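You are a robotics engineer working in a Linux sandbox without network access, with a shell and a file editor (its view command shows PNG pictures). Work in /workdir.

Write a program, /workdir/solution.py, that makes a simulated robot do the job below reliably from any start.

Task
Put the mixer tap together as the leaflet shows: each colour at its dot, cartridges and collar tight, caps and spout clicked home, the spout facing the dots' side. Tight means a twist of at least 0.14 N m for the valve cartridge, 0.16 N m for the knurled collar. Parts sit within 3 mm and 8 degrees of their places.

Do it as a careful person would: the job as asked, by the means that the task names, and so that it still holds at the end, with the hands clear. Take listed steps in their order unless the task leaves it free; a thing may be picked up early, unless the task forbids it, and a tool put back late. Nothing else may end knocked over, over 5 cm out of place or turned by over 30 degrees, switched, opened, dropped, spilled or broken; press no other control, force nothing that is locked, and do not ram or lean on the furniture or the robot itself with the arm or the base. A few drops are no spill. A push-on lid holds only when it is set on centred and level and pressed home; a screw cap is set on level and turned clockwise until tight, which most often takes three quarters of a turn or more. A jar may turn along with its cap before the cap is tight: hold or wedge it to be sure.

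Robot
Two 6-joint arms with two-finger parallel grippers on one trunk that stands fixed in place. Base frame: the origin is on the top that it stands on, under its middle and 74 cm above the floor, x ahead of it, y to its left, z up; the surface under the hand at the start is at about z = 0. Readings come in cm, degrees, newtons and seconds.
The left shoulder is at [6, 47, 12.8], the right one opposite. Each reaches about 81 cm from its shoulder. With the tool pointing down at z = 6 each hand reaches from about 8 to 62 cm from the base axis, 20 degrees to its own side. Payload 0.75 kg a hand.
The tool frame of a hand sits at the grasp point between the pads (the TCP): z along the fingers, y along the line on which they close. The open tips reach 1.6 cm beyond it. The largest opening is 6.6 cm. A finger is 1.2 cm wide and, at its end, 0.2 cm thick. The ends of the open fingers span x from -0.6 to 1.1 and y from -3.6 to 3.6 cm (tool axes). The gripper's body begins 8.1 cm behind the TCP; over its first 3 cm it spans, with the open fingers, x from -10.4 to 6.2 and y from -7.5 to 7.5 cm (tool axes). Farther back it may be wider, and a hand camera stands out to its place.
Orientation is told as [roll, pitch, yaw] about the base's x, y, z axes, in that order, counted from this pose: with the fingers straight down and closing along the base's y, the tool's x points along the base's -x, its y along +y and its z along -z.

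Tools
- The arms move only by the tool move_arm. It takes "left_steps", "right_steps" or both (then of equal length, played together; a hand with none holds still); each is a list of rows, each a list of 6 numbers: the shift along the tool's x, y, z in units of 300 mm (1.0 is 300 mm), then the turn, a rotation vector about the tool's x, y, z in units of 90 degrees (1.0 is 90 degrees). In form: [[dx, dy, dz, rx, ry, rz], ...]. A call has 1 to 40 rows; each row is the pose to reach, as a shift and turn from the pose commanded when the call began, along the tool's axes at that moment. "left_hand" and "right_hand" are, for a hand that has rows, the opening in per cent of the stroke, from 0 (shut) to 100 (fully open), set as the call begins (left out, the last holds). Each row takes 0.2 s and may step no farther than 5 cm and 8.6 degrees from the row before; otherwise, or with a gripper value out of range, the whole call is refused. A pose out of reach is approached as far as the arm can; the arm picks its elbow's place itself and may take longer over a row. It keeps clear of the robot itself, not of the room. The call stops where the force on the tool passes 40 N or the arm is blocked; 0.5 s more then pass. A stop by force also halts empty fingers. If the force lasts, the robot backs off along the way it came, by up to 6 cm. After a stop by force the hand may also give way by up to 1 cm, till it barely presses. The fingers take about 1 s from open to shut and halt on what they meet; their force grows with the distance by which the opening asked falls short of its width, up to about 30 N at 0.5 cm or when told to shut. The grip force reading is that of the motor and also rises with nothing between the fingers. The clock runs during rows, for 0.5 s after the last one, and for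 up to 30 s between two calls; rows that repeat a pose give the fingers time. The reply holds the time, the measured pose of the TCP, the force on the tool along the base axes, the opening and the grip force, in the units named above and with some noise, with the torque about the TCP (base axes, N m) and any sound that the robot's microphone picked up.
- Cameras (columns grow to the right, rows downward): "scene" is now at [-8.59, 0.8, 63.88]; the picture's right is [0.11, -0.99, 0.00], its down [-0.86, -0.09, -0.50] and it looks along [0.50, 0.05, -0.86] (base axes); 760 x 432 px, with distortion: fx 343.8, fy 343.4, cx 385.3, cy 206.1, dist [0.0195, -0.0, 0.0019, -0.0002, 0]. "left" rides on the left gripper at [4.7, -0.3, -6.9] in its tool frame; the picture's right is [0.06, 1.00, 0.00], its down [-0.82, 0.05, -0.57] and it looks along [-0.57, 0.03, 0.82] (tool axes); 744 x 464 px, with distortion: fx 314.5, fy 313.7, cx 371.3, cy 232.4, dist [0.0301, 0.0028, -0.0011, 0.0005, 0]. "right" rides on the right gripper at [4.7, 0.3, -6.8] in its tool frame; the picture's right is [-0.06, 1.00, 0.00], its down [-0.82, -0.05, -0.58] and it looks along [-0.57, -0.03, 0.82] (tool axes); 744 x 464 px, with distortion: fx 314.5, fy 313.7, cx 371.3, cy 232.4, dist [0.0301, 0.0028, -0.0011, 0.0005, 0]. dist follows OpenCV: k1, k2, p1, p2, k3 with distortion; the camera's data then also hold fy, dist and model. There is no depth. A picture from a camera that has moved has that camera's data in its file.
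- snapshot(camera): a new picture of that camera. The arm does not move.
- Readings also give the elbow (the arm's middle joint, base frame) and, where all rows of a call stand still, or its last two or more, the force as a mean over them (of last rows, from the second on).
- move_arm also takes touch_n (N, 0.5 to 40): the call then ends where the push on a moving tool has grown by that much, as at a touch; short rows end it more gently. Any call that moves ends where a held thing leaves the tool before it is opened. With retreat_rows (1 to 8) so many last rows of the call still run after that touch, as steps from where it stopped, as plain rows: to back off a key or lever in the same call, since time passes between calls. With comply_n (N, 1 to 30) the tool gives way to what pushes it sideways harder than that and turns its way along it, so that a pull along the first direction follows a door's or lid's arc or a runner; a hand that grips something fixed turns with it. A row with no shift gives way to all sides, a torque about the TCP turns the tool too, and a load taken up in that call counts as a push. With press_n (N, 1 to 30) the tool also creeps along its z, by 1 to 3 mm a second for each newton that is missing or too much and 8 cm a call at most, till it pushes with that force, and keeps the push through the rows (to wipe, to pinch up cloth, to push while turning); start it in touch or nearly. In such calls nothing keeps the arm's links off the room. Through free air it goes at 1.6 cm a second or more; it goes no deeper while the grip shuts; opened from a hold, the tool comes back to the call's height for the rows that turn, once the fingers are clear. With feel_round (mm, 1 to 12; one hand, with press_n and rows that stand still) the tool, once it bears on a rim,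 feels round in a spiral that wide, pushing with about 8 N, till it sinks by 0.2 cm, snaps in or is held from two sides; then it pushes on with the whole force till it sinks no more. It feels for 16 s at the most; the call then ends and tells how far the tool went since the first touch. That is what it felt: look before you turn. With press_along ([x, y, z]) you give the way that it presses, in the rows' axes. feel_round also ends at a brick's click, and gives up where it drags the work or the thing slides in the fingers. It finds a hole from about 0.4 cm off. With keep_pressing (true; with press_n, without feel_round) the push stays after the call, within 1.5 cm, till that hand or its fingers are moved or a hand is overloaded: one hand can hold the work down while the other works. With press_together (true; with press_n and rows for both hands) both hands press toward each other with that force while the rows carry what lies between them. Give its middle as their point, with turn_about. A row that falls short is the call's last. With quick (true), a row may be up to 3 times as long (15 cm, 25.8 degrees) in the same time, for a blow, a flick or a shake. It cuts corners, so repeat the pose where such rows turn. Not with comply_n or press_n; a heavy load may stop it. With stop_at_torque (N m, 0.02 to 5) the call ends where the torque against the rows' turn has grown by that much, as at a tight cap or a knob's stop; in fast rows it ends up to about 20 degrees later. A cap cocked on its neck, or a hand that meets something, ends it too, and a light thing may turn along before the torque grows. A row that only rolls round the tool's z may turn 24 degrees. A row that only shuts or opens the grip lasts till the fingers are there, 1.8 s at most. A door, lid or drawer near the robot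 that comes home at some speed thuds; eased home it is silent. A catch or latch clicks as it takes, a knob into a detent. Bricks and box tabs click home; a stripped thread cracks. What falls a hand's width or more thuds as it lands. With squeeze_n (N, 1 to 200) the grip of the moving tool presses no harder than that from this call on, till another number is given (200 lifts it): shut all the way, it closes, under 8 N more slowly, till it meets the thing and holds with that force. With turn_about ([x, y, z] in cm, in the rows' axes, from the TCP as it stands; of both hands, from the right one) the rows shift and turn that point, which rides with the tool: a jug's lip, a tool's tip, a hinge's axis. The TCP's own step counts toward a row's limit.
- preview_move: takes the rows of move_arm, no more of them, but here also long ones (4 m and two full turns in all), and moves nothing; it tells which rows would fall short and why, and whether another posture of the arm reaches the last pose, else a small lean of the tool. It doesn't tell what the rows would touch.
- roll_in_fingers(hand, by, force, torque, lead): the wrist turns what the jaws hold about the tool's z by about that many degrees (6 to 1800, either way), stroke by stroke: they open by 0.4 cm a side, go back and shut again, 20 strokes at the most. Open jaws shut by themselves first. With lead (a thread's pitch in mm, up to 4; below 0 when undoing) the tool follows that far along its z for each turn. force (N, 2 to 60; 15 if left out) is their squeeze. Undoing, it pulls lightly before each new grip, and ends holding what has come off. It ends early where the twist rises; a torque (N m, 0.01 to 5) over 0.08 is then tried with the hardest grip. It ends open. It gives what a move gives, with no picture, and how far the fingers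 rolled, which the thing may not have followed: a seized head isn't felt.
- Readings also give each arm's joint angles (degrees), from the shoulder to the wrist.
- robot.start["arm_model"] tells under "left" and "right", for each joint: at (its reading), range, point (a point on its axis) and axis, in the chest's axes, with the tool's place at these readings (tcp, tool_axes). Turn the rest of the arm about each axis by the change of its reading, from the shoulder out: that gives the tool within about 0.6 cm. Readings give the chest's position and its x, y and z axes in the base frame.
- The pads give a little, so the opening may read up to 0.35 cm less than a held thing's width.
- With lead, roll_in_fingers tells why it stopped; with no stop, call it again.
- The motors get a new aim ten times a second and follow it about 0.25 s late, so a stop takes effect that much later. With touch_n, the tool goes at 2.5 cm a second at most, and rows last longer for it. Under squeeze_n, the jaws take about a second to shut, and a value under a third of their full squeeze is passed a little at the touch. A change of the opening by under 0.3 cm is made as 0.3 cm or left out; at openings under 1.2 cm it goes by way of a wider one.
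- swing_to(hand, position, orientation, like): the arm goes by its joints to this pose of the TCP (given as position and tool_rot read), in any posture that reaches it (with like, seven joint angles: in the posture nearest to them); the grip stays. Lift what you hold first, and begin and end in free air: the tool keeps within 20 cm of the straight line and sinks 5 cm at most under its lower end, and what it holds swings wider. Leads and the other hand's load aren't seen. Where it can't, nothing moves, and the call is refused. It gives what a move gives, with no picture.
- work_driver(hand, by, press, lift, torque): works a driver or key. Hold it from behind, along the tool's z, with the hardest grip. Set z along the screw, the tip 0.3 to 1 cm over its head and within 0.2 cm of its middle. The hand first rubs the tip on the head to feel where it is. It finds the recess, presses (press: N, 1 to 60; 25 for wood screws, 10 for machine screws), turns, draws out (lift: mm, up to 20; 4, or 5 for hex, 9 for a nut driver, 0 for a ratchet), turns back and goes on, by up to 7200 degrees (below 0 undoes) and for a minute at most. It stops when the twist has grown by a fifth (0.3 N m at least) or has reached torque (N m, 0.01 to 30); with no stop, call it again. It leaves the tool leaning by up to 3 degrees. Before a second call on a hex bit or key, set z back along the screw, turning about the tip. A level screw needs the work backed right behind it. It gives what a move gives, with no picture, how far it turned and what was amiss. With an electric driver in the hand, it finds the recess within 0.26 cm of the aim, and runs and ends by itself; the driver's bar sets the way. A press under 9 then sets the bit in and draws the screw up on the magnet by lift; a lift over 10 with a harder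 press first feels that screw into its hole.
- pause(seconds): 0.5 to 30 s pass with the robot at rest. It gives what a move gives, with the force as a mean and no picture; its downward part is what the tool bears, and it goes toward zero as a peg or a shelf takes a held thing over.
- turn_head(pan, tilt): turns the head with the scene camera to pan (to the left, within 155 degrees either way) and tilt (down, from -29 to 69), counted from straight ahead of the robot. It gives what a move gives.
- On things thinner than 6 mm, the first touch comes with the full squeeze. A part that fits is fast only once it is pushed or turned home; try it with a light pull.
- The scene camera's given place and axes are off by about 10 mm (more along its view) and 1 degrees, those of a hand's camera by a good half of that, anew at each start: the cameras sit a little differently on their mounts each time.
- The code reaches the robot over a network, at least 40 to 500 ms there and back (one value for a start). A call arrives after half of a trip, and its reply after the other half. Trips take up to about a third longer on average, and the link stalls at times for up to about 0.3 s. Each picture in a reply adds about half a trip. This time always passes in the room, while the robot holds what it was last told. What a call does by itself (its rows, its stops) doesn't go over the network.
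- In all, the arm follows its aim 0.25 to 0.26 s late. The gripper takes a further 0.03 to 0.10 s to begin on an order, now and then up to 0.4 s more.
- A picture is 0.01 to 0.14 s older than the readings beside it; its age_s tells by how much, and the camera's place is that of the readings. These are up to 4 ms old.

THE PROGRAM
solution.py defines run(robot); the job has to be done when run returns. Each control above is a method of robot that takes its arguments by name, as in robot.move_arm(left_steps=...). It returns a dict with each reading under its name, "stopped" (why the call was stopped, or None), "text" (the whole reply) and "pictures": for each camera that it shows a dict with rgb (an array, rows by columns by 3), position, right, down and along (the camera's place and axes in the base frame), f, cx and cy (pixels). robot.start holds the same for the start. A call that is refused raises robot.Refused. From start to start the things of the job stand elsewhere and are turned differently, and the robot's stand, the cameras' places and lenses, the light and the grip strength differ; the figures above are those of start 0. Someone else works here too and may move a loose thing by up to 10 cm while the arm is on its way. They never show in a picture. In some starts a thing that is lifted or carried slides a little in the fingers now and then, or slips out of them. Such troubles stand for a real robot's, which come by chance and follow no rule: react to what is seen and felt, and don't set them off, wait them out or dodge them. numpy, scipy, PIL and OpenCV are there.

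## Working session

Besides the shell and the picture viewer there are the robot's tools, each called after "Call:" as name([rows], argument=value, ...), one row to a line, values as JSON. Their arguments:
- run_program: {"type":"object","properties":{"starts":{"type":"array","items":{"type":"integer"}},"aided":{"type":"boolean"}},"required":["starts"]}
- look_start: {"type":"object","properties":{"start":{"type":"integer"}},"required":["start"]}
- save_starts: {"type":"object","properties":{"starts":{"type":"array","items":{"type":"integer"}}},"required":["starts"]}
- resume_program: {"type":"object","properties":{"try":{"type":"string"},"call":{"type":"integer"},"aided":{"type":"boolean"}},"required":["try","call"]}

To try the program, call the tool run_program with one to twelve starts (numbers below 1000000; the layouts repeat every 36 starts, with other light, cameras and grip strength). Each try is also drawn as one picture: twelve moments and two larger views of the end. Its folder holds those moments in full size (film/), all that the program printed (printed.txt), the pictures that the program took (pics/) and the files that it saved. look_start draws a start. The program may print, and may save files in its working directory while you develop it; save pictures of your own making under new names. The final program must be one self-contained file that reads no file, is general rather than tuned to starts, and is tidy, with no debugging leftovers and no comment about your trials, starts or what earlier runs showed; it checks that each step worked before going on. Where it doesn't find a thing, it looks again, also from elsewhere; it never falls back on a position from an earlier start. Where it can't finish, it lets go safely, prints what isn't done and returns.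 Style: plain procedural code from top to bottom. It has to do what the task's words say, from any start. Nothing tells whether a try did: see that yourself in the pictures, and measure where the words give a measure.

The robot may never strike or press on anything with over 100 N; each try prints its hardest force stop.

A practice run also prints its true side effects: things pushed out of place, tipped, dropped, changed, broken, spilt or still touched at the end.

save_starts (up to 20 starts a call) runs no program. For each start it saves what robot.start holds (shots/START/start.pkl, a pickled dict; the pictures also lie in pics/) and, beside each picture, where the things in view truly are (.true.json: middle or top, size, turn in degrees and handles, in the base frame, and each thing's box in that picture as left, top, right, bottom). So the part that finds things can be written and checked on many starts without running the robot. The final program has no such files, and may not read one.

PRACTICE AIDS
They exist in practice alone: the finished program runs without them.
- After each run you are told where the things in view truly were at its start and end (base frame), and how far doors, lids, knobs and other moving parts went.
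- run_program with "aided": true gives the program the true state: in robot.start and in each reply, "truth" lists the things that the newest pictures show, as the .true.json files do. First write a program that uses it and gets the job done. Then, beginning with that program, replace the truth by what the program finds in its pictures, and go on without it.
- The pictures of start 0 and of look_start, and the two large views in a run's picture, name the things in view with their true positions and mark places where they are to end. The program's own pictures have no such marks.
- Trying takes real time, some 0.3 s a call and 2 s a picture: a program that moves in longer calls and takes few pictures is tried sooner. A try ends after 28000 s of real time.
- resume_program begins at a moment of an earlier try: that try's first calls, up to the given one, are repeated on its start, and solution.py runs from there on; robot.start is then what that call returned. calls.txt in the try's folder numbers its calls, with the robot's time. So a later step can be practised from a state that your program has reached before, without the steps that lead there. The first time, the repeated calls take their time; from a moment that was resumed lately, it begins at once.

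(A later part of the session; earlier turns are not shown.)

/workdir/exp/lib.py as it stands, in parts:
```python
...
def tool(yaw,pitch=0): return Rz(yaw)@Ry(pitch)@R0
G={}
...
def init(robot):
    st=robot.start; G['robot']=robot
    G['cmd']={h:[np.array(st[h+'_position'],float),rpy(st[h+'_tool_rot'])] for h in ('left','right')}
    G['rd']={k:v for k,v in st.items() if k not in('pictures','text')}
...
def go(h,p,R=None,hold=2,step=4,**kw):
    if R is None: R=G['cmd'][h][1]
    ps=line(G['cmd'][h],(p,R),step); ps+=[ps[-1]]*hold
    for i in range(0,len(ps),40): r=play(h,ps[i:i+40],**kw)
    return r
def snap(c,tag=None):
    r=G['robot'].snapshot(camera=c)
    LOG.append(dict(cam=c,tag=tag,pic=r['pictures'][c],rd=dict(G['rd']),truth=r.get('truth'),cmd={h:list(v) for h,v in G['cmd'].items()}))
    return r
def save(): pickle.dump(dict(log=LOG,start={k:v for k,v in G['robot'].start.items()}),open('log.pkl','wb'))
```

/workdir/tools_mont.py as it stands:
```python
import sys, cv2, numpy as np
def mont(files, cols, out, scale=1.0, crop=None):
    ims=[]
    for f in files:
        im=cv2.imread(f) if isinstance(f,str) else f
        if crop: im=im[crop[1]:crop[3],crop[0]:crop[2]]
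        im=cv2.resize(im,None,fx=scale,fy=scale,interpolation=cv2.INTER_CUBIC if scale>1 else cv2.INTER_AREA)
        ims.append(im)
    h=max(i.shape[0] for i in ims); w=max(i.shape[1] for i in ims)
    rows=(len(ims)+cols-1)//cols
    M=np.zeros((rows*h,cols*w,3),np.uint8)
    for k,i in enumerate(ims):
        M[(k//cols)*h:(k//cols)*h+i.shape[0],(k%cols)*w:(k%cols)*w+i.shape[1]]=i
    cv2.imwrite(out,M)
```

Call:
run_program(starts=[0], aided=true)

```text
start 0: the program ran to its end; ended at 217 s after 149 calls; force stops 0; side effects: none; picture: runs/005_start0/film.png
truly, at the start (base frame, cm): seat seal middle [18.2, 21.3, 0.4], turned 157.0 degrees; base ring middle [32.9, 22.3, 0.4], turned 90.0 degrees; valve shroud middle [44.1, -3.7, 1.7], turned -103.0 degrees; cross handle middle [23.8, 29.4, 0.8], turned 92.0 degrees; seat seal middle [26.8, -14.3, 0.4], turned -156.0 degrees; base ring middle [16.7, -35.6, 0.4], turned -61.0 degrees; valve shroud middle [13.2, -2.5, 1.7], turned 75.0 degrees; cross handle middle [11.0, -12.7, 0.8], turned 168.0 degrees; flow strainer middle [13.9, 18.3, 0.4], turned -99.0 degrees; spout bush middle [48.9, -38.7, 0.7], turned -160.0 degrees; spout seal middle [29.9, 47.1, 0.4], turned -31.0 degrees; valve cartridge middle [44.5, 16.8, 1.4], turned 87.0 degrees; index cap middle [34.5, -28.8, 0.6], turned -41.0 degrees; valve cartridge middle [52.7, 33.7, 1.4], turned -101.0 degrees; index cap middle [24.6, 4.2, 0.6], turned -70.0 degrees; knurled collar middle [31.9, 33.9, 0.9], turned -108.0 degrees
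truly, at the end (base frame, cm): seat seal middle [18.2, 21.3, 0.4], turned 157.0 degrees; base ring middle [32.9, 22.3, 0.4], turned 90.0 degrees; valve shroud middle [44.1, -3.7, 1.7], turned -103.0 degrees; cross handle middle [23.8, 29.4, 0.8], turned 92.0 degrees; seat seal middle [26.8, -14.3, 0.4], turned -156.0 degrees; base ring middle [16.7, -35.6, 0.4], turned -61.0 degrees; valve shroud middle [13.2, -2.5, 1.7], turned 75.0 degrees; cross handle middle [11.0, -12.7, 0.8], turned 168.0 degrees; flow strainer middle [13.9, 18.3, 0.4], turned -99.0 degrees; spout bush middle [48.9, -38.7, 0.7], turned -160.0 degrees; spout seal middle [29.9, 47.1, 0.4], turned -31.0 degrees; valve cartridge middle [44.5, 16.8, 1.4], turned 87.0 degrees; index cap middle [34.5, -28.8, 0.6], turned -41.0 degrees; valve cartridge middle [52.7, 33.7, 1.4], turned -101.0 degrees; index cap middle [24.6, 4.2, 0.6], turned -70.0 degrees; knurled collar middle [31.9, 33.9, 0.9], turned -108.0 degrees
11.1]
z cmd [0.  0.  0.5] err [-0.09 -0.13  0.15] [ 0.13  0.15 -0.1 ] [0.4, -0.1, 0.3] [51.3, 22.0, 0.0, 77.2, 0.0, 81.1, 11.1]
z cmd [0.  0.  0.2] err [ 0.01 -0.19  0.36] [-0.14 -0.01 -0.1 ] [1.4, -2.8, 2.0] [51.3, 22.0, 0.0, 77.4, 0.0, 80.6, 11.1]
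z cmd [0. 0. 0.] err [-0.05 -0.14  0.28] [ 0.  -0.  -0.1] [1.1, -1.4, 1.9] [51.3, 22.0, 0.0, 77.9, 0.0, 80.2, 11.1]
z cmd [ 0.  0. -1.] err [ 0.   -0.19  0.59] [-0.27 -0.17 -0.1 ] [0.2, -0.7, 3.1] [51.3, 22.1, 0.0, 79.0, 0.0, 78.6, 11.1]
z cmd [0. 0. 0.] err [-0.1  -0.03 -0.21] [ 0.19  0.23 -0.1 ] [-3.1, 3.9, -3.3] [51.3, 22.2, 0.0, 78.5, 0.0, 79.7, 11.1]
dither0.5 cmd [0. 0. 0.] err [-0.01 -0.02 -0.55] [ 0.67  0.48 -0.2 ] [0.3, 0.8, -1.8] [51.1, 22.7, 0.0, 78.4, 0.0, 79.7, 10.9]
dither0.5 cmd [0. 0. 0.] err [-0.02 -0.01  0.01] [ 0.   0.  -0.1] [-0.1, -1.0, 0.3] [51.1, 22.0, 0.0, 78.5, 0.1, 79.6, 11.0]
dither0.5 cmd [0. 0. 0.] err [-0.03  0.03 -0.03] [ 0.21  0.09 -0.1 ] [-0.6, 0.9, 0.2] [51.2, 22.0, 0.0, 78.4, 0.0, 79.8, 11.0]
dither1.0 cmd [0. 0. 0.] err [ 0.02  0.03 -0.53] [ 0.67  0.48 -0.1 ] [-0.3, 0.9, -2.1] [51.1, 22.7, 0.0, 78.4, -0.1, 79.8, 11.0]
dither1.0 cmd [0. 0. 0.] err [ 0.02  0.09 -0.51] [0.68 0.34 0.2 ] [-0.1, -0.6, -2.2] [51.1, 22.6, 0.0, 78.5, -0.1, 79.8, 11.3]
dither1.0 cmd [0. 0. 0.] err [-0.02  0.04 -0.52] [ 0.67  0.48 -0.1 ] [0.2, -0.8, -1.4] [51.2, 22.7, 0.0, 78.4, -0.1, 79.8, 11.0]
later cmd [0. 0. 0.] err [ 0.01  0.02 -0.46] [ 0.6   0.41 -0.1 ] [0.5, -0.8, -1.0] [51.2, 22.6, 0.0, 78.3, -0.1, 79.8, 11.0]
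100 6.6 0.0
80 5.3 0.1
60 4.0 0.1
40 2.6 0.0
20 1.3 0.1
0 0.0 23.3
100 6.6 0.0
RESYNC ["right hand out of reach, approached as far as the arm can: row 9 (row 9: the arm would meet the robot's body; short by 1.8 cm and 4.0 degrees)"]
RESYNC ["right hand out of reach, approached as far as the arm can: row 1 (row 1: the arm would meet the robot's body; short by 3.8 cm and 5.0 degrees)"]
RESYNC ["right hand out of reach, approached as far as the arm can: row 1 (row 1: the arm would meet the robot's body; short by 3.3 cm and 5.0 degrees)"]
RESYNC ["right hand out of reach, approached as far as the arm can: row 1 (row 1: the arm would meet the robot's body; short by 1.5 cm and 7.0 degrees)"]
RESYNC ["right hand out of reach, approached as far as the arm can: row 1 (row 1: the arm would meet the robot's body; short by 3.3 cm and 5.0 degrees)"]
RESYNC ["right hand out of reach, approached as far as the arm can: row 1 (row 1: the arm would meet the robot's body; short by 3.8 cm and 6.0 degrees)"]
```

```bash
cd /workdir; ls runs/005_start0; head -40 runs/005_start0/printed.txt; python3 -c "
from tools_mont import *
import pickle
L=pickle.load(open('runs/005_start0/log.pkl','rb'))['log']
ims=[cv2.rotate(l['pic']['rgb'][:,:,::-1].copy(),cv2.ROTATE_180) for l in L]
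mont(ims[:6],3,'tmp/m.png',0.8)
mont(ims[7:],7,'tmp/m2.png',1.1,(250,150,500,440))
"
```

```text
calls.txt
film
film.png
log.pkl
pics
printed.txt
solution.py
arrive cmd [0. 0. 0.] err [0.01 0.2  0.13] [0.32 0.38 0.5 ] [-3.2, 4.9, -0.7] [50.9, 22.0, 0.0, 78.2, 0.1, 80.4, 11.4]
rad cmd [ 0.06 -0.08  0.  ] err [-0.04  0.26  0.13] [0.32 0.38 0.5 ] [-2.7, 3.7, 0.3] [50.9, 22.0, 0.0, 78.2, 0.1, 80.4, 11.4]
rad cmd [ 0.13 -0.16  0.  ] err [-0.02  0.26  0.1 ] [0.26 0.31 0.5 ] [-4.1, 6.0, -0.9] [50.9, 22.2, 0.0, 77.9, 0.1, 80.4, 11.4]
rad cmd [ 0.19 -0.23  0.  ] err [-0.01  0.17  0.06] [0.19 0.23 0.4 ] [-4.8, 6.3, -1.6] [51.0, 22.5, 0.0, 77.5, 0.1, 80.4, 11.4]
rad cmd [ 0.31 -0.39  0.  ] err [0.01 0.15 0.07] [0.13 0.15 0.4 ] [-3.9, 5.6, -1.5] [51.0, 22.8, 0.0, 77.0, 0.1, 80.4, 11.4]
rad cmd [ 0.63 -0.78  0.  ] err [0.   0.14 0.07] [0.06 0.08 0.4 ] [-5.0, 5.8, -1.9] [51.0, 23.8, 0.0, 75.4, 0.1, 80.9, 11.3]
rad cmd [ 0.56 -0.7   0.  ] err [0.08 0.04 0.08] [0.06 0.08 0.4 ] [-4.6, 5.6, -1.7] [51.0, 23.8, 0.0, 75.4, 0.1, 81.0, 11.3]
rad cmd [ 0.5  -0.62  0.  ] err [ 0.15 -0.04  0.08] [0.06 0.08 0.4 ] [-0.5, 1.7, -1.9] [51.0, 23.9, 0.0, 75.3, 0.1, 81.0, 11.3]
rad cmd [ 0.44 -0.55  0.  ] err [ 0.18 -0.09  0.04] [0.13 0.15 0.4 ] [2.9, -2.4, 2.2] [51.0, 23.9, 0.0, 75.4, 0.1, 81.0, 11.4]
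rad cmd [ 0.31 -0.39  0.  ] err [ 0.12  0.01 -0.39] [0.65 0.63 0.4 ] [4.9, -5.2, 1.7] [51.0, 23.8, 0.0, 76.3, 0.1, 80.8, 11.3]
rad cmd [ 0.13 -0.16  0.  ] err [ 0.15 -0.08 -0.74] [0.92 0.79 0.2 ] [5.9, -7.9, 0.6] [51.0, 23.8, 0.0, 77.1, 0.1, 80.4, 11.1]
rad cmd [0. 0. 0.] err [ 0.13 -0.04 -0.72] [0.86 0.71 0.1 ] [5.9, -7.1, 0.6] [51.0, 23.2, 0.0, 77.9, 0.1, 80.0, 11.1]
rad cmd [-0.63  0.78  0.  ] err [ 0.16 -0.11 -0.65] [0.72 0.7  0.2 ] [5.9, -7.0, 0.2] [51.0, 21.3, 0.0, 80.8, 0.1, 79.0, 11.1]
rad cmd [0. 0. 0.] err [0.   0.12 0.07] [-0.14 -0.01  0.1 ] [-4.2, 5.4, -2.5] [51.0, 21.7, 0.0, 78.8, 0.1, 79.5, 11.1]
tan cmd [0.08 0.06 0.  ] err [-0.05  0.02  0.07] [-0.08  0.06  0.1 ] [-4.8, 5.9, -2.7] [51.0, 21.8, 0.0, 78.6, 0.1, 79.6, 11.0]
tan cmd [0.16 0.13 0.  ] err [-0.12 -0.06  0.07] [-0.08  0.06 -0.1 ] [-4.5, 6.4, -1.6] [51.0, 21.8, 0.0, 78.5, 0.1, 79.6, 10.9]
tan cmd [0.23 0.19 0.  ] err [-0.17 -0.09  0.05] [-0.08  0.06 -0.1 ] [-3.2, 3.3, -0.7] [51.0, 21.8, 0.0, 78.5, 0.1, 79.6, 10.8]
tan cmd [0.39 0.31 0.  ] err [-0.13 -0.1   0.05] [-0.08  0.06 -0.1 ] [-2.2, 2.1, -0.2] [50.7, 21.9, 0.0, 78.5, 0.1, 79.6, 10.6]
tan cmd [0.78 0.63 0.  ] err [-0.13 -0.08  0.08] [-0.14 -0.01 -0.  ] [-4.8, 5.2, -2.0] [50.1, 21.9, 0.0, 78.5, 0.1, 79.7, 10.0]
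tan cmd [0.7  0.56 0.  ] err [-0.04 -0.01  0.08] [-0.14 -0.01 -0.1 ] [-4.6, 4.4, -2.3] [50.1, 21.9, 0.0, 78.4, 0.1, 79.7, 9.9]
tan cmd [0.62 0.5  0.  ] err [0.05 0.04 0.08] [-0.14 -0.01 -0.1 ] [-2.0, 2.7, -1.2] [50.1, 21.9, 0.0, 78.4, 0.1, 79.7, 9.9]
tan cmd [0.55 0.44 0.  ] err [0.12 0.1  0.08] [-0.08  0.06 -0.1 ] [-2.5, 4.3, -1.3] [50.1, 21.9, 0.0, 78.4, 0.1, 79.7, 10.0]
tan cmd [0.39 0.31 0.  ] err [0.07 0.05 0.07] [-0.08  0.06 -0.1 ] [-2.4, 2.9, -0.8] [50.4, 21.9, 0.0, 78.4, 0.1, 79.7, 10.2]
tan cmd [0.16 0.13 0.  ] err [0.12 0.07 0.08] [-0.08  0.06 -0.1 ] [-1.8, 2.8, -0.1] [50.7, 21.9, 0.0, 78.4, 0.1, 79.7, 10.5]
tan cmd [0. 0. 0.] err [0.11 0.03 0.08] [-0.08  0.06 -0.1 ] [-1.5, 3.0, -0.7] [51.0, 21.9, 0.0, 78.3, 0.1, 79.7, 10.8]
tan cmd [-0.78 -0.63  0.  ] err [ 0.03 -0.02  0.06] [ 0.  -0.  -0.2] [-2.5, 2.3, -0.7] [52.4, 22.0, 0.0, 78.3, 0.1, 79.7, 12.1]
tan cmd [0. 0. 0.] err [-0.09 -0.12  0.09] [ 0. -0.  0.] [-1.6, 2.0, 0.2] [51.3, 22.0, 0.0, 78.3, 0.1, 79.7, 11.3]
z cmd [0.  0.  0.1] err [-0.09 -0.12 -0.01] [ 0.  -0.  -0.1] [-1.1, 2.1, -0.6] [51.3, 22.0, 0.0, 78.3, 0.1, 79.8, 11.2]
z cmd [0.  0.  0.2] err [-0.12 -0.07 -0.11] [ 0.13  0.15 -0.1 ] [-2.8, 3.3, -1.0] [51.3, 22.0, 0.0, 78.3, 0.1, 79.9, 11.2]
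z cmd [0.  0.  0.3] err [-0.16 -0.03 -0.2 ] [ 0.19  0.23 -0.1 ] [-3.0, 4.8, -2.5] [51.3, 22.0, 0.0, 78.2, 0.1, 80.2, 11.2]
z cmd [0.  0.  0.5] err [-0.16 -0.01 -0.25] [ 0.26  0.31 -0.1 ] [-3.3, 4.2, -2.3] [51.3, 22.0, 0.0, 77.9, 0.1, 80.6, 11.1]
z cmd [0. 0. 1.] err [-0.13 -0.05 -0.39] [ 0.4   0.32 -0.1 ] [-3.1, 3.2, -2.7] [51.3, 22.0, 0.0, 77.2, 0.1, 81.3, 11.1]
z cmd [0.  0.  0.9] err [-0.12 -0.06 -0.27] [ 0.4   0.32 -0.1 ] [-2.2, 1.7, -1.1] [51.3, 22.0, 0.0, 77.2, 0.0, 81.4, 11.1]
z cmd [0.  0.  0.8] err [-0.11 -0.07 -0.15] [ 0.4   0.32 -0.1 ] [-1.0, 0.2, -0.9] [51.3, 22.0, 0.0, 77.2, 0.0, 81.4, 11.1]
z cmd [0.  0.  0.7] err [-0.1  -0.07 -0.04] [ 0.26  0.31 -0.1 ] [-0.4, 0.0, 0.8] [51.3, 22.0, 0.0, 77.2, 0.0, 81.4, 11.1]
z cmd [0.  0.  0.5] err [-0.09 -0.13  0.15] [ 0.13  0.15 -0.1 ] [0.4, -0.1, 0.3] [51.3, 22.0, 0.0, 77.2, 0.0, 81.1, 11.1]
z cmd [0.  0.  0.2] err [ 0.01 -0.19  0.36] [-0.14 -0.01 -0.1 ] [1.4, -2.8, 2.0] [51.3, 22.0, 0.0, 77.4, 0.0, 80.6, 11.1]
z cmd [0. 0. 0.] err [-0.05 -0.14  0.28] [ 0.  -0.  -0.1] [1.1, -1.4, 1.9] [51.3, 22.0, 0.0, 77.9, 0.0, 80.2, 11.1]
z cmd [ 0.  0. -1.] err [ 0.   -0.19  0.59] [-0.27 -0.17 -0.1 ] [0.2, -0.7, 3.1] [51.3, 22.1, 0.0, 79.0, 0.0, 78.6, 11.1]
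z cmd [0. 0. 0.] err [-0.1  -0.03 -0.21] [ 0.19  0.23 -0.1 ] [-3.1, 3.9, -3.3] [51.3, 22.2, 0.0, 78.5, 0.0, 79.7, 11.1]
```

View /workdir/tmp/m.png

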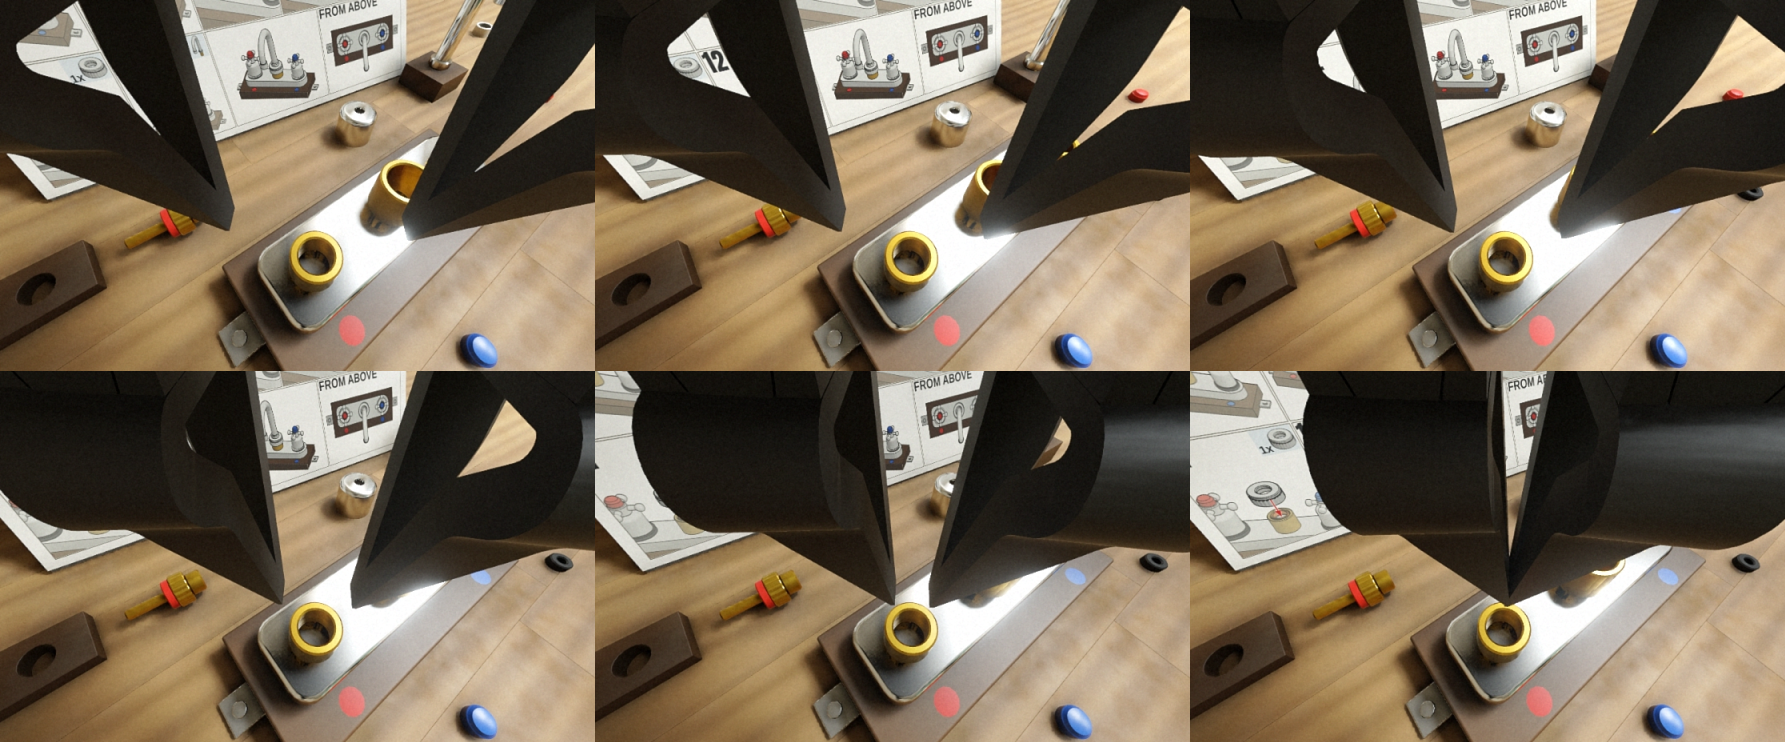

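View /workdir/tmp/m2.png

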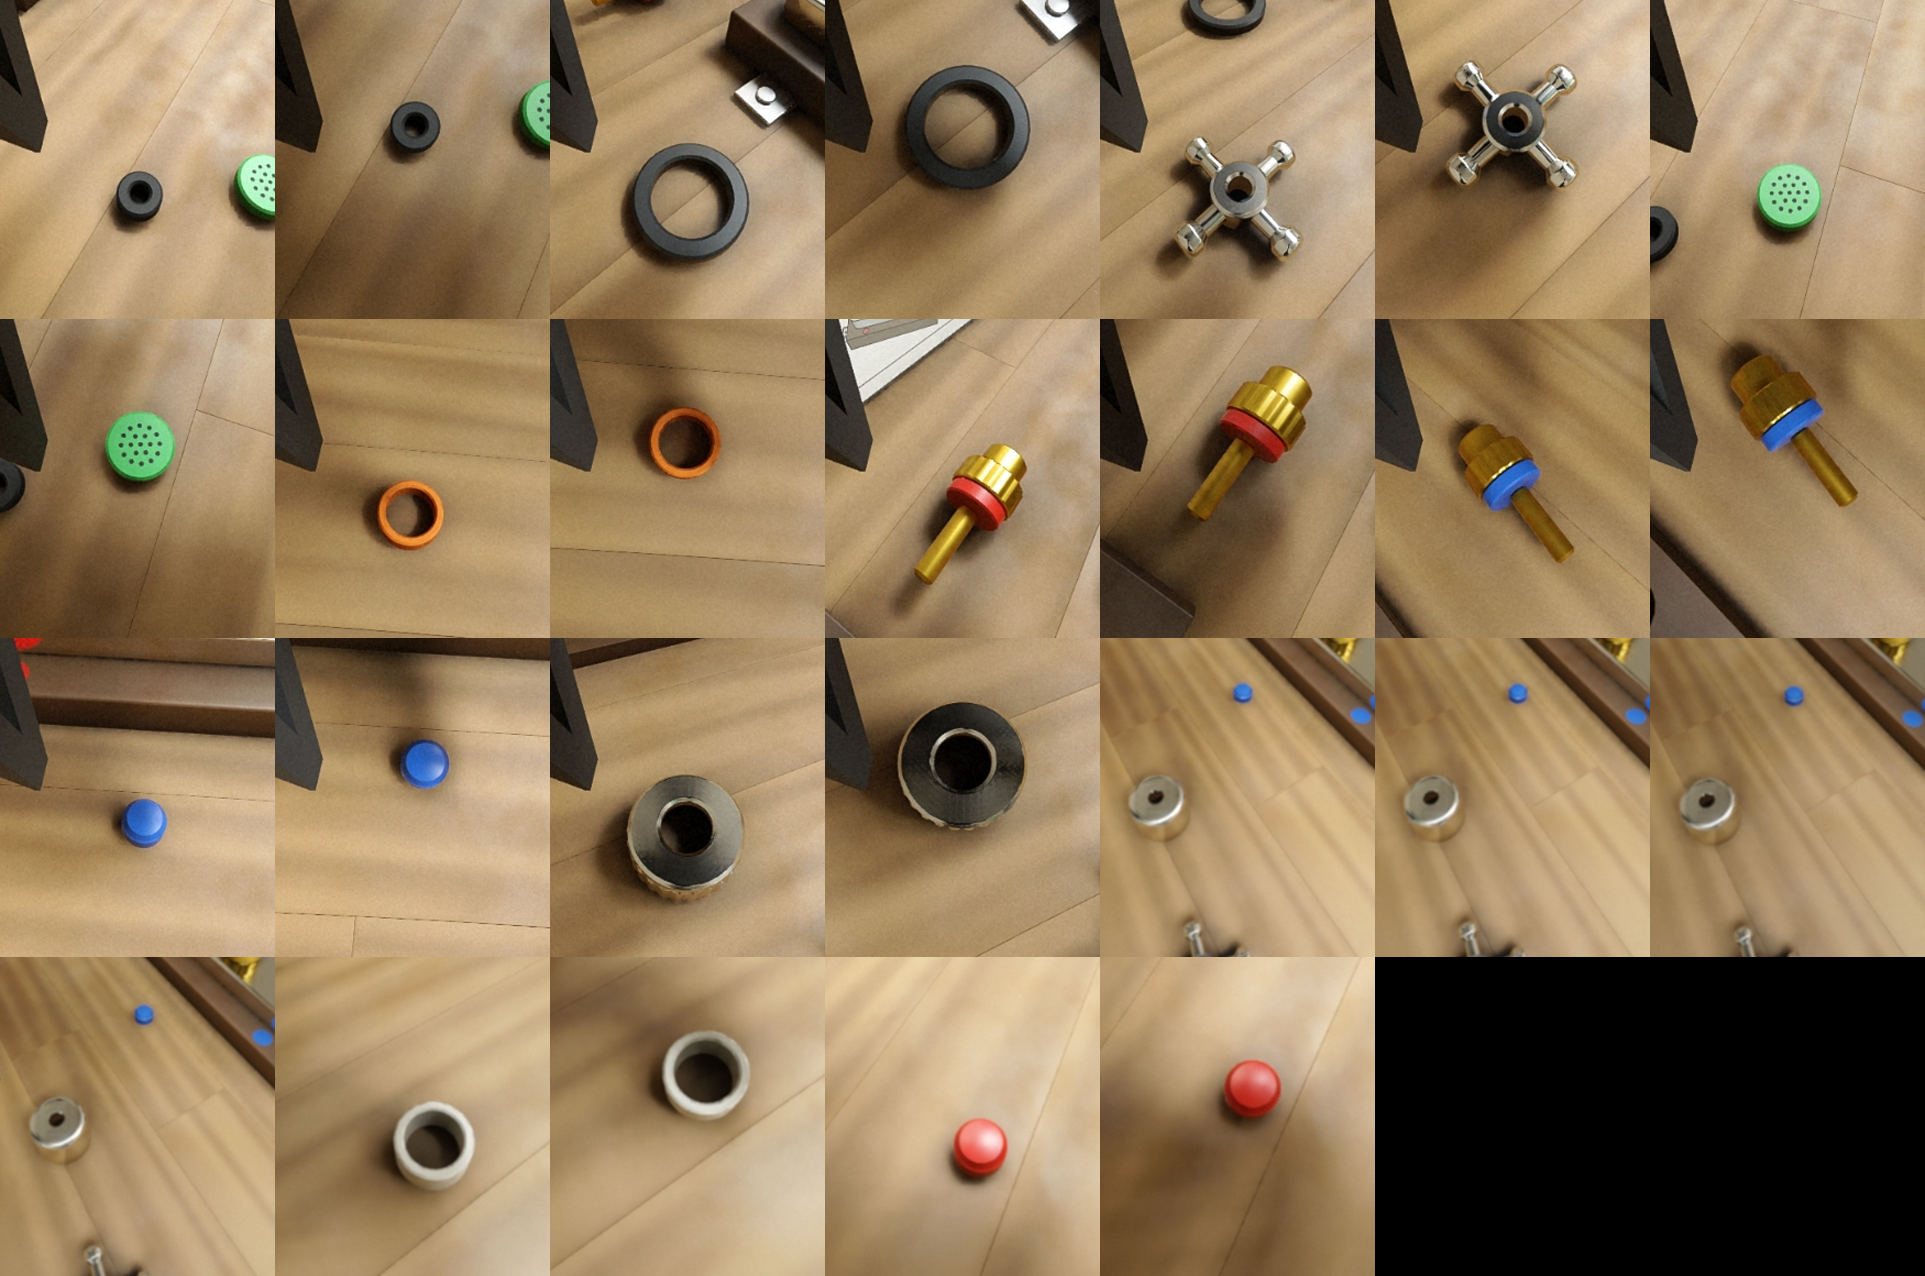

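```bash
cd /workdir; cat > exp/e4.py <<'E'
def run(robot):
    init(robot)
    rng=np.random.default_rng(1)
    go('right',[20,-45,28],tool(0))
    go('left',[20,45,28],tool(0))
    snap('scene')
    for h,s in (('left',1),('right',-1)):
        go(h,[30,s*20,22],tool(0))
        for w in (100,70,40,15,100):
            go(h,[30,s*20,22],tool(0),hold=6,**{h+'_hand':w}); snap(h,'w%d'%w)
        P=[(30,14,20,0,0),(30,14,20,-40*s,0),(30,14,20,-80*s,0),(30,14,20,30*s,0),(30,14,20,0,20),(30,14,20,0,-20),
           (34,11,14,0,0),(34,11,14,-45*s,0),(34,11,14,-90*s,0),(34,11,14,-130*s,0),(34,11,14,45*s,0),(34,11,14,0,25),(30,11,14,0,-25),(28,11,14,-50*s,-45),
           (33,3,14,0,0),(33,3,14,-45*s,0),(25,3,14,0,0),(25,3,22,0,0),(22,12,12,0,0),(22,22,12,-30*s,0),(22,22,22,-30*s,0),(22,30,14,-50*s,0),(33,30,14,-80*s,0),(33,30,24,-80*s,0),(42,32,18,-100*s,0),(42,32,18,0,0),(34,24,18,-40*s,0),(30,14,20,0,0)]
        for x,y,z,a,b in P:
            if s<0: y=y-6; z=z+(4 if y>12 and x>30 else 0)
            go(h,[x,s*y,z],tool(a,b),hold=1); snap(h,'p')
        c=G['cmd'][h][0]
        for d in ([0,3,0],[0,-3,0],[3,0,0],[-3,0,0],[0,0,3],[0,0,-3]):
            go(h,c+d,hold=0); go(h,c,hold=1); snap(h,'back')
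        go(h,[20,s*45,28],tool(0))
    save()
E
cat exp/lib.py exp/e4.py > solution.py
```

```text
(no output)
```

Call:
run_program(starts=[0,1,7], aided=true)

```text
start 0: the program ran to its end; ended at 242 s after 175 calls; force stops 0; side effects: none; picture: runs/006_start0/film.png
truly, at the start (base frame, cm): seat seal middle [18.2, 21.3, 0.4], turned 157.0 degrees; base ring middle [32.9, 22.3, 0.4], turned 90.0 degrees; valve shroud middle [44.1, -3.7, 1.7], turned -103.0 degrees; cross handle middle [23.8, 29.4, 0.8], turned 92.0 degrees; seat seal middle [26.8, -14.3, 0.4], turned -156.0 degrees; base ring middle [16.7, -35.6, 0.4], turned -61.0 degrees; valve shroud middle [13.2, -2.5, 1.7], turned 75.0 degrees; cross handle middle [11.0, -12.7, 0.8], turned 168.0 degrees; flow strainer middle [13.9, 18.3, 0.4], turned -99.0 degrees; spout bush middle [48.9, -38.7, 0.7], turned -160.0 degrees; spout seal middle [29.9, 47.1, 0.4], turned -31.0 degrees; valve cartridge middle [44.5, 16.8, 1.4], turned 87.0 degrees; index cap middle [34.5, -28.8, 0.6], turned -41.0 degrees; valve cartridge middle [52.7, 33.7, 1.4], turned -101.0 degrees; index cap middle [24.6, 4.2, 0.6], turned -70.0 degrees; knurled collar middle [31.9, 33.9, 0.9], turned -108.0 degrees
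truly, at the end (base frame, cm): seat seal middle [18.2, 21.3, 0.4], turned 157.0 degrees; base ring middle [32.9, 22.3, 0.4], turned 90.0 degrees; valve shroud middle [44.1, -3.7, 1.7], turned -103.0 degrees; cross handle middle [23.8, 29.4, 0.8], turned 92.0 degrees; seat seal middle [26.8, -14.3, 0.4], turned -156.0 degrees; base ring middle [16.7, -35.6, 0.4], turned -61.0 degrees; valve shroud middle [13.2, -2.5, 1.7], turned 75.0 degrees; cross handle middle [11.0, -12.7, 0.8], turned 168.0 degrees; flow strainer middle [13.9, 18.3, 0.4], turned -99.0 degrees; spout bush middle [48.9, -38.7, 0.7], turned -160.0 degrees; spout seal middle [29.9, 47.1, 0.4], turned -31.0 degrees; valve cartridge middle [44.5, 16.8, 1.4], turned 87.0 degrees; index cap middle [34.5, -28.8, 0.6], turned -41.0 degrees; valve cartridge middle [52.7, 33.7, 1.4], turned -101.0 degrees; index cap middle [24.6, 4.2, 0.6], turned -70.0 degrees; knurled collar middle [31.9, 33.9, 0.9], turned -108.0 degrees
RESYNC ['right hand out of reach, approached as far as the arm can: row 2 (row 2: joint 3 at its end (1 is at the shoulder); short by 1.4 cm and 8.0 degrees)']
RESYNC ['right hand out of reach, approached as far as the arm can: row 5 (row 5: the arm is stretched; short by 2.3 cm and 8.0 degrees)']

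start 1: the program ran to its end; ended at 191 s after 175 calls; force stops 0; side effects: none; picture: runs/006_start1/film.png
truly, at the start (base frame, cm): seat seal middle [13.8, 26.6, 0.4], turned 27.0 degrees; base ring middle [26.1, 37.1, 0.4], turned 127.0 degrees; valve shroud middle [7.6, 10.5, 1.7], turned 115.0 degrees; cross handle middle [26.0, 29.2, 0.8], turned 90.0 degrees; seat seal middle [17.5, -23.0, 0.4], turned 62.0 degrees; base ring middle [17.2, -1.9, 0.4], turned 167.0 degrees; valve shroud middle [40.2, -17.2, 1.7], turned -117.0 degrees; cross handle middle [49.8, -29.3, 0.8], turned 85.0 degrees; flow strainer middle [38.0, 36.8, 0.4], turned 150.0 degrees; spout bush middle [39.8, -41.7, 0.7], turned 63.0 degrees; spout seal middle [33.2, 28.8, 0.4], turned -150.0 degrees; valve cartridge middle [39.9, 9.8, 1.4], turned 63.0 degrees; index cap middle [21.9, -12.0, 0.6], turned -13.0 degrees; valve cartridge middle [34.5, 18.4, 1.4], turned -78.0 degrees; index cap middle [17.1, 5.8, 0.6], turned 148.0 degrees; knurled collar middle [23.8, 16.8, 0.9], turned -22.0 degrees
truly, at the end (base frame, cm): seat seal middle [13.8, 26.6, 0.4], turned 27.0 degrees; base ring middle [26.1, 37.1, 0.4], turned 127.0 degrees; valve shroud middle [7.6, 10.5, 1.7], turned 115.0 degrees; cross handle middle [26.0, 29.2, 0.8], turned 90.0 degrees; seat seal middle [17.5, -23.0, 0.4], turned 62.0 degrees; base ring middle [17.2, -1.9, 0.4], turned 167.0 degrees; valve shroud middle [40.2, -17.2, 1.7], turned -117.0 degrees; cross handle middle [49.8, -29.3, 0.8], turned 85.0 degrees; flow strainer middle [38.0, 36.8, 0.4], turned 150.0 degrees; spout bush middle [39.8, -41.7, 0.7], turned 63.0 degrees; spout seal middle [33.2, 28.8, 0.4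], turned -150.0 degrees; valve cartridge middle [39.9, 9.8, 1.4], turned 63.0 degrees; index cap middle [21.9, -12.0, 0.6], turned -13.0 degrees; valve cartridge middle [34.5, 18.4, 1.4], turned -78.0 degrees; index cap middle [17.1, 5.8, 0.6], turned 148.0 degrees; knurled collar middle [23.8, 16.8, 0.9], turned -22.0 degrees
RESYNC ['stops so far: 1', 'stopped in row 4 (left hand): the arm was blocked; the commanded pose is now the measured one']
RESYNC ['stops so far: 2', 'stopped in row 8 (left hand): the arm was blocked; the commanded pose is now the measured one']
RESYNC ['right hand out of reach, approached as far as the arm can: row 2 (row 2: the arm is stretched; short by 0.5 cm and 0.0 degrees)', 'stops so far: 2']

start 7: the program ran to its end; ended at 207 s after 175 calls; force stops 0; side effects: none; picture: runs/006_start7/film.png
truly, at the start (base frame, cm): seat seal middle [34.9, 44.3, 0.4], turned -148.0 degrees; base ring middle [40.9, 2.0, 0.4], turned 34.0 degrees; valve shroud middle [3.6, 32.3, 1.7], turned 130.0 degrees; cross handle middle [13.4, 14.9, 0.8], turned -162.0 degrees; seat seal middle [41.1, -5.5, 0.4], turned 161.0 degrees; base ring middle [0.0, -16.7, 0.4], turned -168.0 degrees; valve shroud middle [41.9, -13.0, 1.7], turned 160.0 degrees; cross handle middle [3.9, -32.1, 0.8], turned 172.0 degrees; flow strainer middle [14.3, 5.6, 0.4], turned 45.0 degrees; spout bush middle [26.7, -20.8, 0.7], turned 119.0 degrees; spout seal middle [16.1, -13.3, 0.4], turned -54.0 degrees; valve cartridge middle [44.2, 9.9, 1.4], turned -91.0 degrees; index cap middle [25.8, -29.5, 0.6], turned 38.0 degrees; valve cartridge middle [44.5, 31.3, 1.3], turned 52.0 degrees; index cap middle [9.4, 22.8, 0.6], turned -55.0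 degrees; knurled collar middle [26.9, 25.7, 0.9], turned -68.0 degrees
truly, at the end (base frame, cm): seat seal middle [34.9, 44.3, 0.4], turned -148.0 degrees; base ring middle [40.9, 2.0, 0.4], turned 34.0 degrees; valve shroud middle [3.6, 32.3, 1.7], turned 130.0 degrees; cross handle middle [13.4, 14.9, 0.8], turned -162.0 degrees; seat seal middle [41.1, -5.5, 0.4], turned 161.0 degrees; base ring middle [0.0, -16.7, 0.4], turned -168.0 degrees; valve shroud middle [41.9, -13.0, 1.7], turned 160.0 degrees; cross handle middle [3.9, -32.1, 0.8], turned 172.0 degrees; flow strainer middle [14.3, 5.6, 0.4], turned 45.0 degrees; spout bush middle [26.7, -20.8, 0.7], turned 119.0 degrees; spout seal middle [16.1, -13.3, 0.4], turned -54.0 degrees; valve cartridge middle [44.2, 9.9, 1.4], turned -91.0 degrees; index cap middle [25.8, -29.5, 0.6], turned 38.0 degrees; valve cartridge middle [44.5, 31.3, 1.3], turned 52.0 degrees; index cap middle [9.4, 22.8, 0.6], turned -55.0 degrees; knurled collar middle [26.9, 25.7, 0.9], turned -68.0 degrees
RESYNC ['stops so far: 1', 'stopped in row 9 (left hand): the arm was blocked; the commanded pose is now the measured one']
RESYNC ['right hand out of reach, approached as far as the arm can: row 2 (row 2: the arm is stretched; short by 0.4 cm and 0.0 degrees)', 'stops so far: 1']
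```

```bash
cd /workdir; python3 - <<'E'
import pickle,numpy as np
for s in (1,7):
    L=pickle.load(open(f'runs/006_start{s}/log.pkl','rb'))['log']
    for i,l in enumerate(L[1:36]):
        r=l['rd']
        if i>4 and (s==1 or r['stopped']): print(s,i+1,r['time_s'],r['left_position'],r['left_tool_rot'],r['left_joint angles'],r['left_ft_force'],str(r['stopped'])[:50])
E
python3 -c "
from tools_mont import *
import pickle
ims=[]
for s in (0,1,7):
  L=pickle.load(open(f'runs/006_start{s}/log.pkl','rb'))['log']
  ims+=[cv2.rotate(L[i]['pic']['rgb'][:,:,::-1].copy(),cv2.ROTATE_180) for i in (1,12,40,51)]
mont(ims,4,'tmp/m.png',0.62)
"
```

```text
1 6 21.9 [29.5, 14.34, 19.86] [0.6, 0.3, 0.0] [54.3, 8.9, 0.0, 84.4, -0.1, 87.4, 54.3] [-2.8, 4.6, -0.6] None
1 7 24.1 [29.67, 14.16, 19.84] [0.2, 0.3, -39.9] [54.3, 9.2, 0.0, 84.0, -0.1, 87.3, 14.3] [-2.8, 4.1, -2.5] None
1 8 26.1 [29.7, 14.17, 19.92] [-0.1, 0.5, -79.7] [54.3, 9.2, 0.0, 83.8, -0.2, 87.5, -25.5] [-4.3, 4.5, -2.0] None
1 9 29.9 [29.73, 14.11, 19.92] [0.3, -0.1, 29.5] [54.3, 9.2, 0.0, 83.7, -0.1, 87.3, 83.7] [1.6, -1.8, 2.3] None
1 10 31.9 [29.67, 14.2, 19.9] [0.5, 19.7, 0.4] [47.3, 17.8, 0.0, 73.9, 14.4, 101.9, 48.9] [-5.6, 4.6, -2.3] None
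1 11 33.9 [29.84, 14.03, 19.42] [1.3, -19.5, -0.6] [62.7, 3.6, 0.0, 94.3, -18.4, 74.7, 66.1] [2.0, -4.6, 0.8] None
1 12 35.5 [33.7, 11.26, 13.99] [0.4, -0.2, 0.2] [52.4, 19.7, 0.0, 80.0, -0.4, 80.5, 52.6] [-3.7, 5.9, -1.8] None
1 13 37.7 [33.69, 11.16, 13.91] [0.1, 0.5, -45.1] [52.3, 20.1, 0.0, 79.5, -0.1, 80.9, 7.2] [-2.9, 2.7, -1.0] None
1 14 39.9 [33.77, 11.13, 13.87] [-0.2, 0.5, -90.0] [52.3, 20.2, 0.0, 79.5, -0.2, 80.8, -37.7] [-2.1, 3.0, 0.0] None
1 15 42.1 [33.8, 11.11, 13.84] [-0.3, 0.3, -129.6] [52.3, 20.2, 0.0, 79.5, -0.2, 80.6, -77.3] [1.3, 0.0, 0.6] None
1 16 47.5 [33.82, 11.14, 13.82] [0.4, -0.3, 44.8] [52.3, 20.2, 0.0, 79.6, -0.3, 80.6, 97.1] [0.1, 0.0, 0.7] None
1 17 49.9 [33.62, 11.15, 13.92] [0.6, 24.8, 0.3] [45.0, 32.3, 0.0, 63.3, 17.4, 102.3, 46.1] [-6.0, 6.3, -1.6] None
1 18 52.3 [29.98, 11.11, 13.31] [1.4, -24.8, -0.4] [66.7, 10.3, 0.0, 98.9, -25.9, 64.2, 76.7] [3.7, -6.4, -0.8] None
1 19 54.8 [27.82, 11.04, 13.6] [0.7, -44.4, -50.4] [63.3, -6.3, 0.0, 127.2, -32.2, 18.3, 40.1] [3.4, -5.7, -2.0] None
1 20 57.5 [32.78, 3.21, 13.82] [0.5, -0.2, -0.3] [58.7, 33.3, 0.0, 58.3, -0.4, 88.8, 58.4] [-4.2, 7.3, -1.6] None
1 21 59.8 [32.78, 3.19, 13.82] [0.5, 0.2, -45.0] [58.7, 33.3, 0.0, 58.2, -0.4, 88.8, 13.7] [-3.8, 4.8, -2.1] None
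1 22 61.9 [24.84, 3.06, 12.81] [1.7, 0.3, -0.4] [66.9, 26.5, 0.0, 71.6, -0.4, 83.6, 66.6] [3.5, -8.6, 1.0] None
1 23 63.3 [24.8, 3.02, 21.26] [1.3, 0.1, -0.2] [67.0, 26.1, 0.0, 56.1, -0.4, 99.1, 66.7] [-2.3, 3.4, -2.9] None
1 24 65.1 [21.68, 12.07, 11.44] [1.3, 0.1, -0.2] [66.0, 8.8, 0.0, 100.9, -0.4, 71.5, 65.9] [1.6, -5.9, 0.1] None
1 25 66.9 [21.7, 22.0, 11.75] [0.5, 0.5, -30.1] [58.0, -7.3, 0.0, 120.0, -0.2, 67.9, 27.9] [3.1, -4.7, 1.4] None
1 26 68.5 [21.93, 22.16, 21.23] [0.8, 0.9, -30.0] [57.5, -11.2, 0.0, 105.4, -0.2, 87.0, 27.5] [0.9, -0.9, -3.8] None
1 27 70.1 [21.75, 29.98, 13.92] [0.1, 0.4, -49.9] [47.3, -21.1, 0.0, 128.7, -0.1, 72.9, -2.7] [2.5, -3.8, 1.4] None
1 28 71.9 [32.5, 30.09, 13.84] [0.0, 0.1, -80.1] [32.6, -5.6, 0.0, 113.9, -0.2, 71.8, -47.4] [-4.0, 1.8, -1.5] None
1 29 73.5 [32.96, 30.17, 23.18] [-0.8, 0.9, -80.1] [32.1, -7.1, 0.0, 97.4, -0.1, 90.9, -48.0] [-0.2, -0.3, -3.5] None
1 30 75.0 [41.62, 32.23, 17.75] [-0.7, 0.0, -100.1] [22.5, 6.1, 0.0, 92.1, 0.1, 82.5, -77.7] [-4.1, 1.4, -0.8] None
1 31 78.6 [41.75, 32.2, 17.86] [0.0, 0.4, -0.2] [22.5, 6.1, 0.0, 91.9, 0.1, 82.4, 22.2] [-1.7, 1.1, -1.8] None
1 32 80.8 [33.81, 23.9, 17.71] [0.1, 0.7, -39.9] [39.8, 1.7, 0.0, 97.8, -0.1, 81.3, -0.2] [3.5, -2.1, -0.1] None
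1 33 82.8 [29.63, 14.28, 19.82] [0.4, 0.2, -0.1] [54.2, 9.0, 0.0, 84.3, 0.0, 87.2, 54.1] [-2.8, 5.7, -2.4] None
1 34 84.8 [29.78, 14.22, 19.85] [0.4, 0.2, -0.1] [54.1, 9.2, 0.0, 83.9, 0.0, 87.3, 53.9] [-2.8, 4.9, -3.2] None
1 35 86.9 [29.94, 13.89, 19.44] [1.1, 0.7, 0.1] [54.2, 10.6, 0.0, 82.8, -0.1, 87.9, 54.2] [4.9, -6.9, 1.5] None
```

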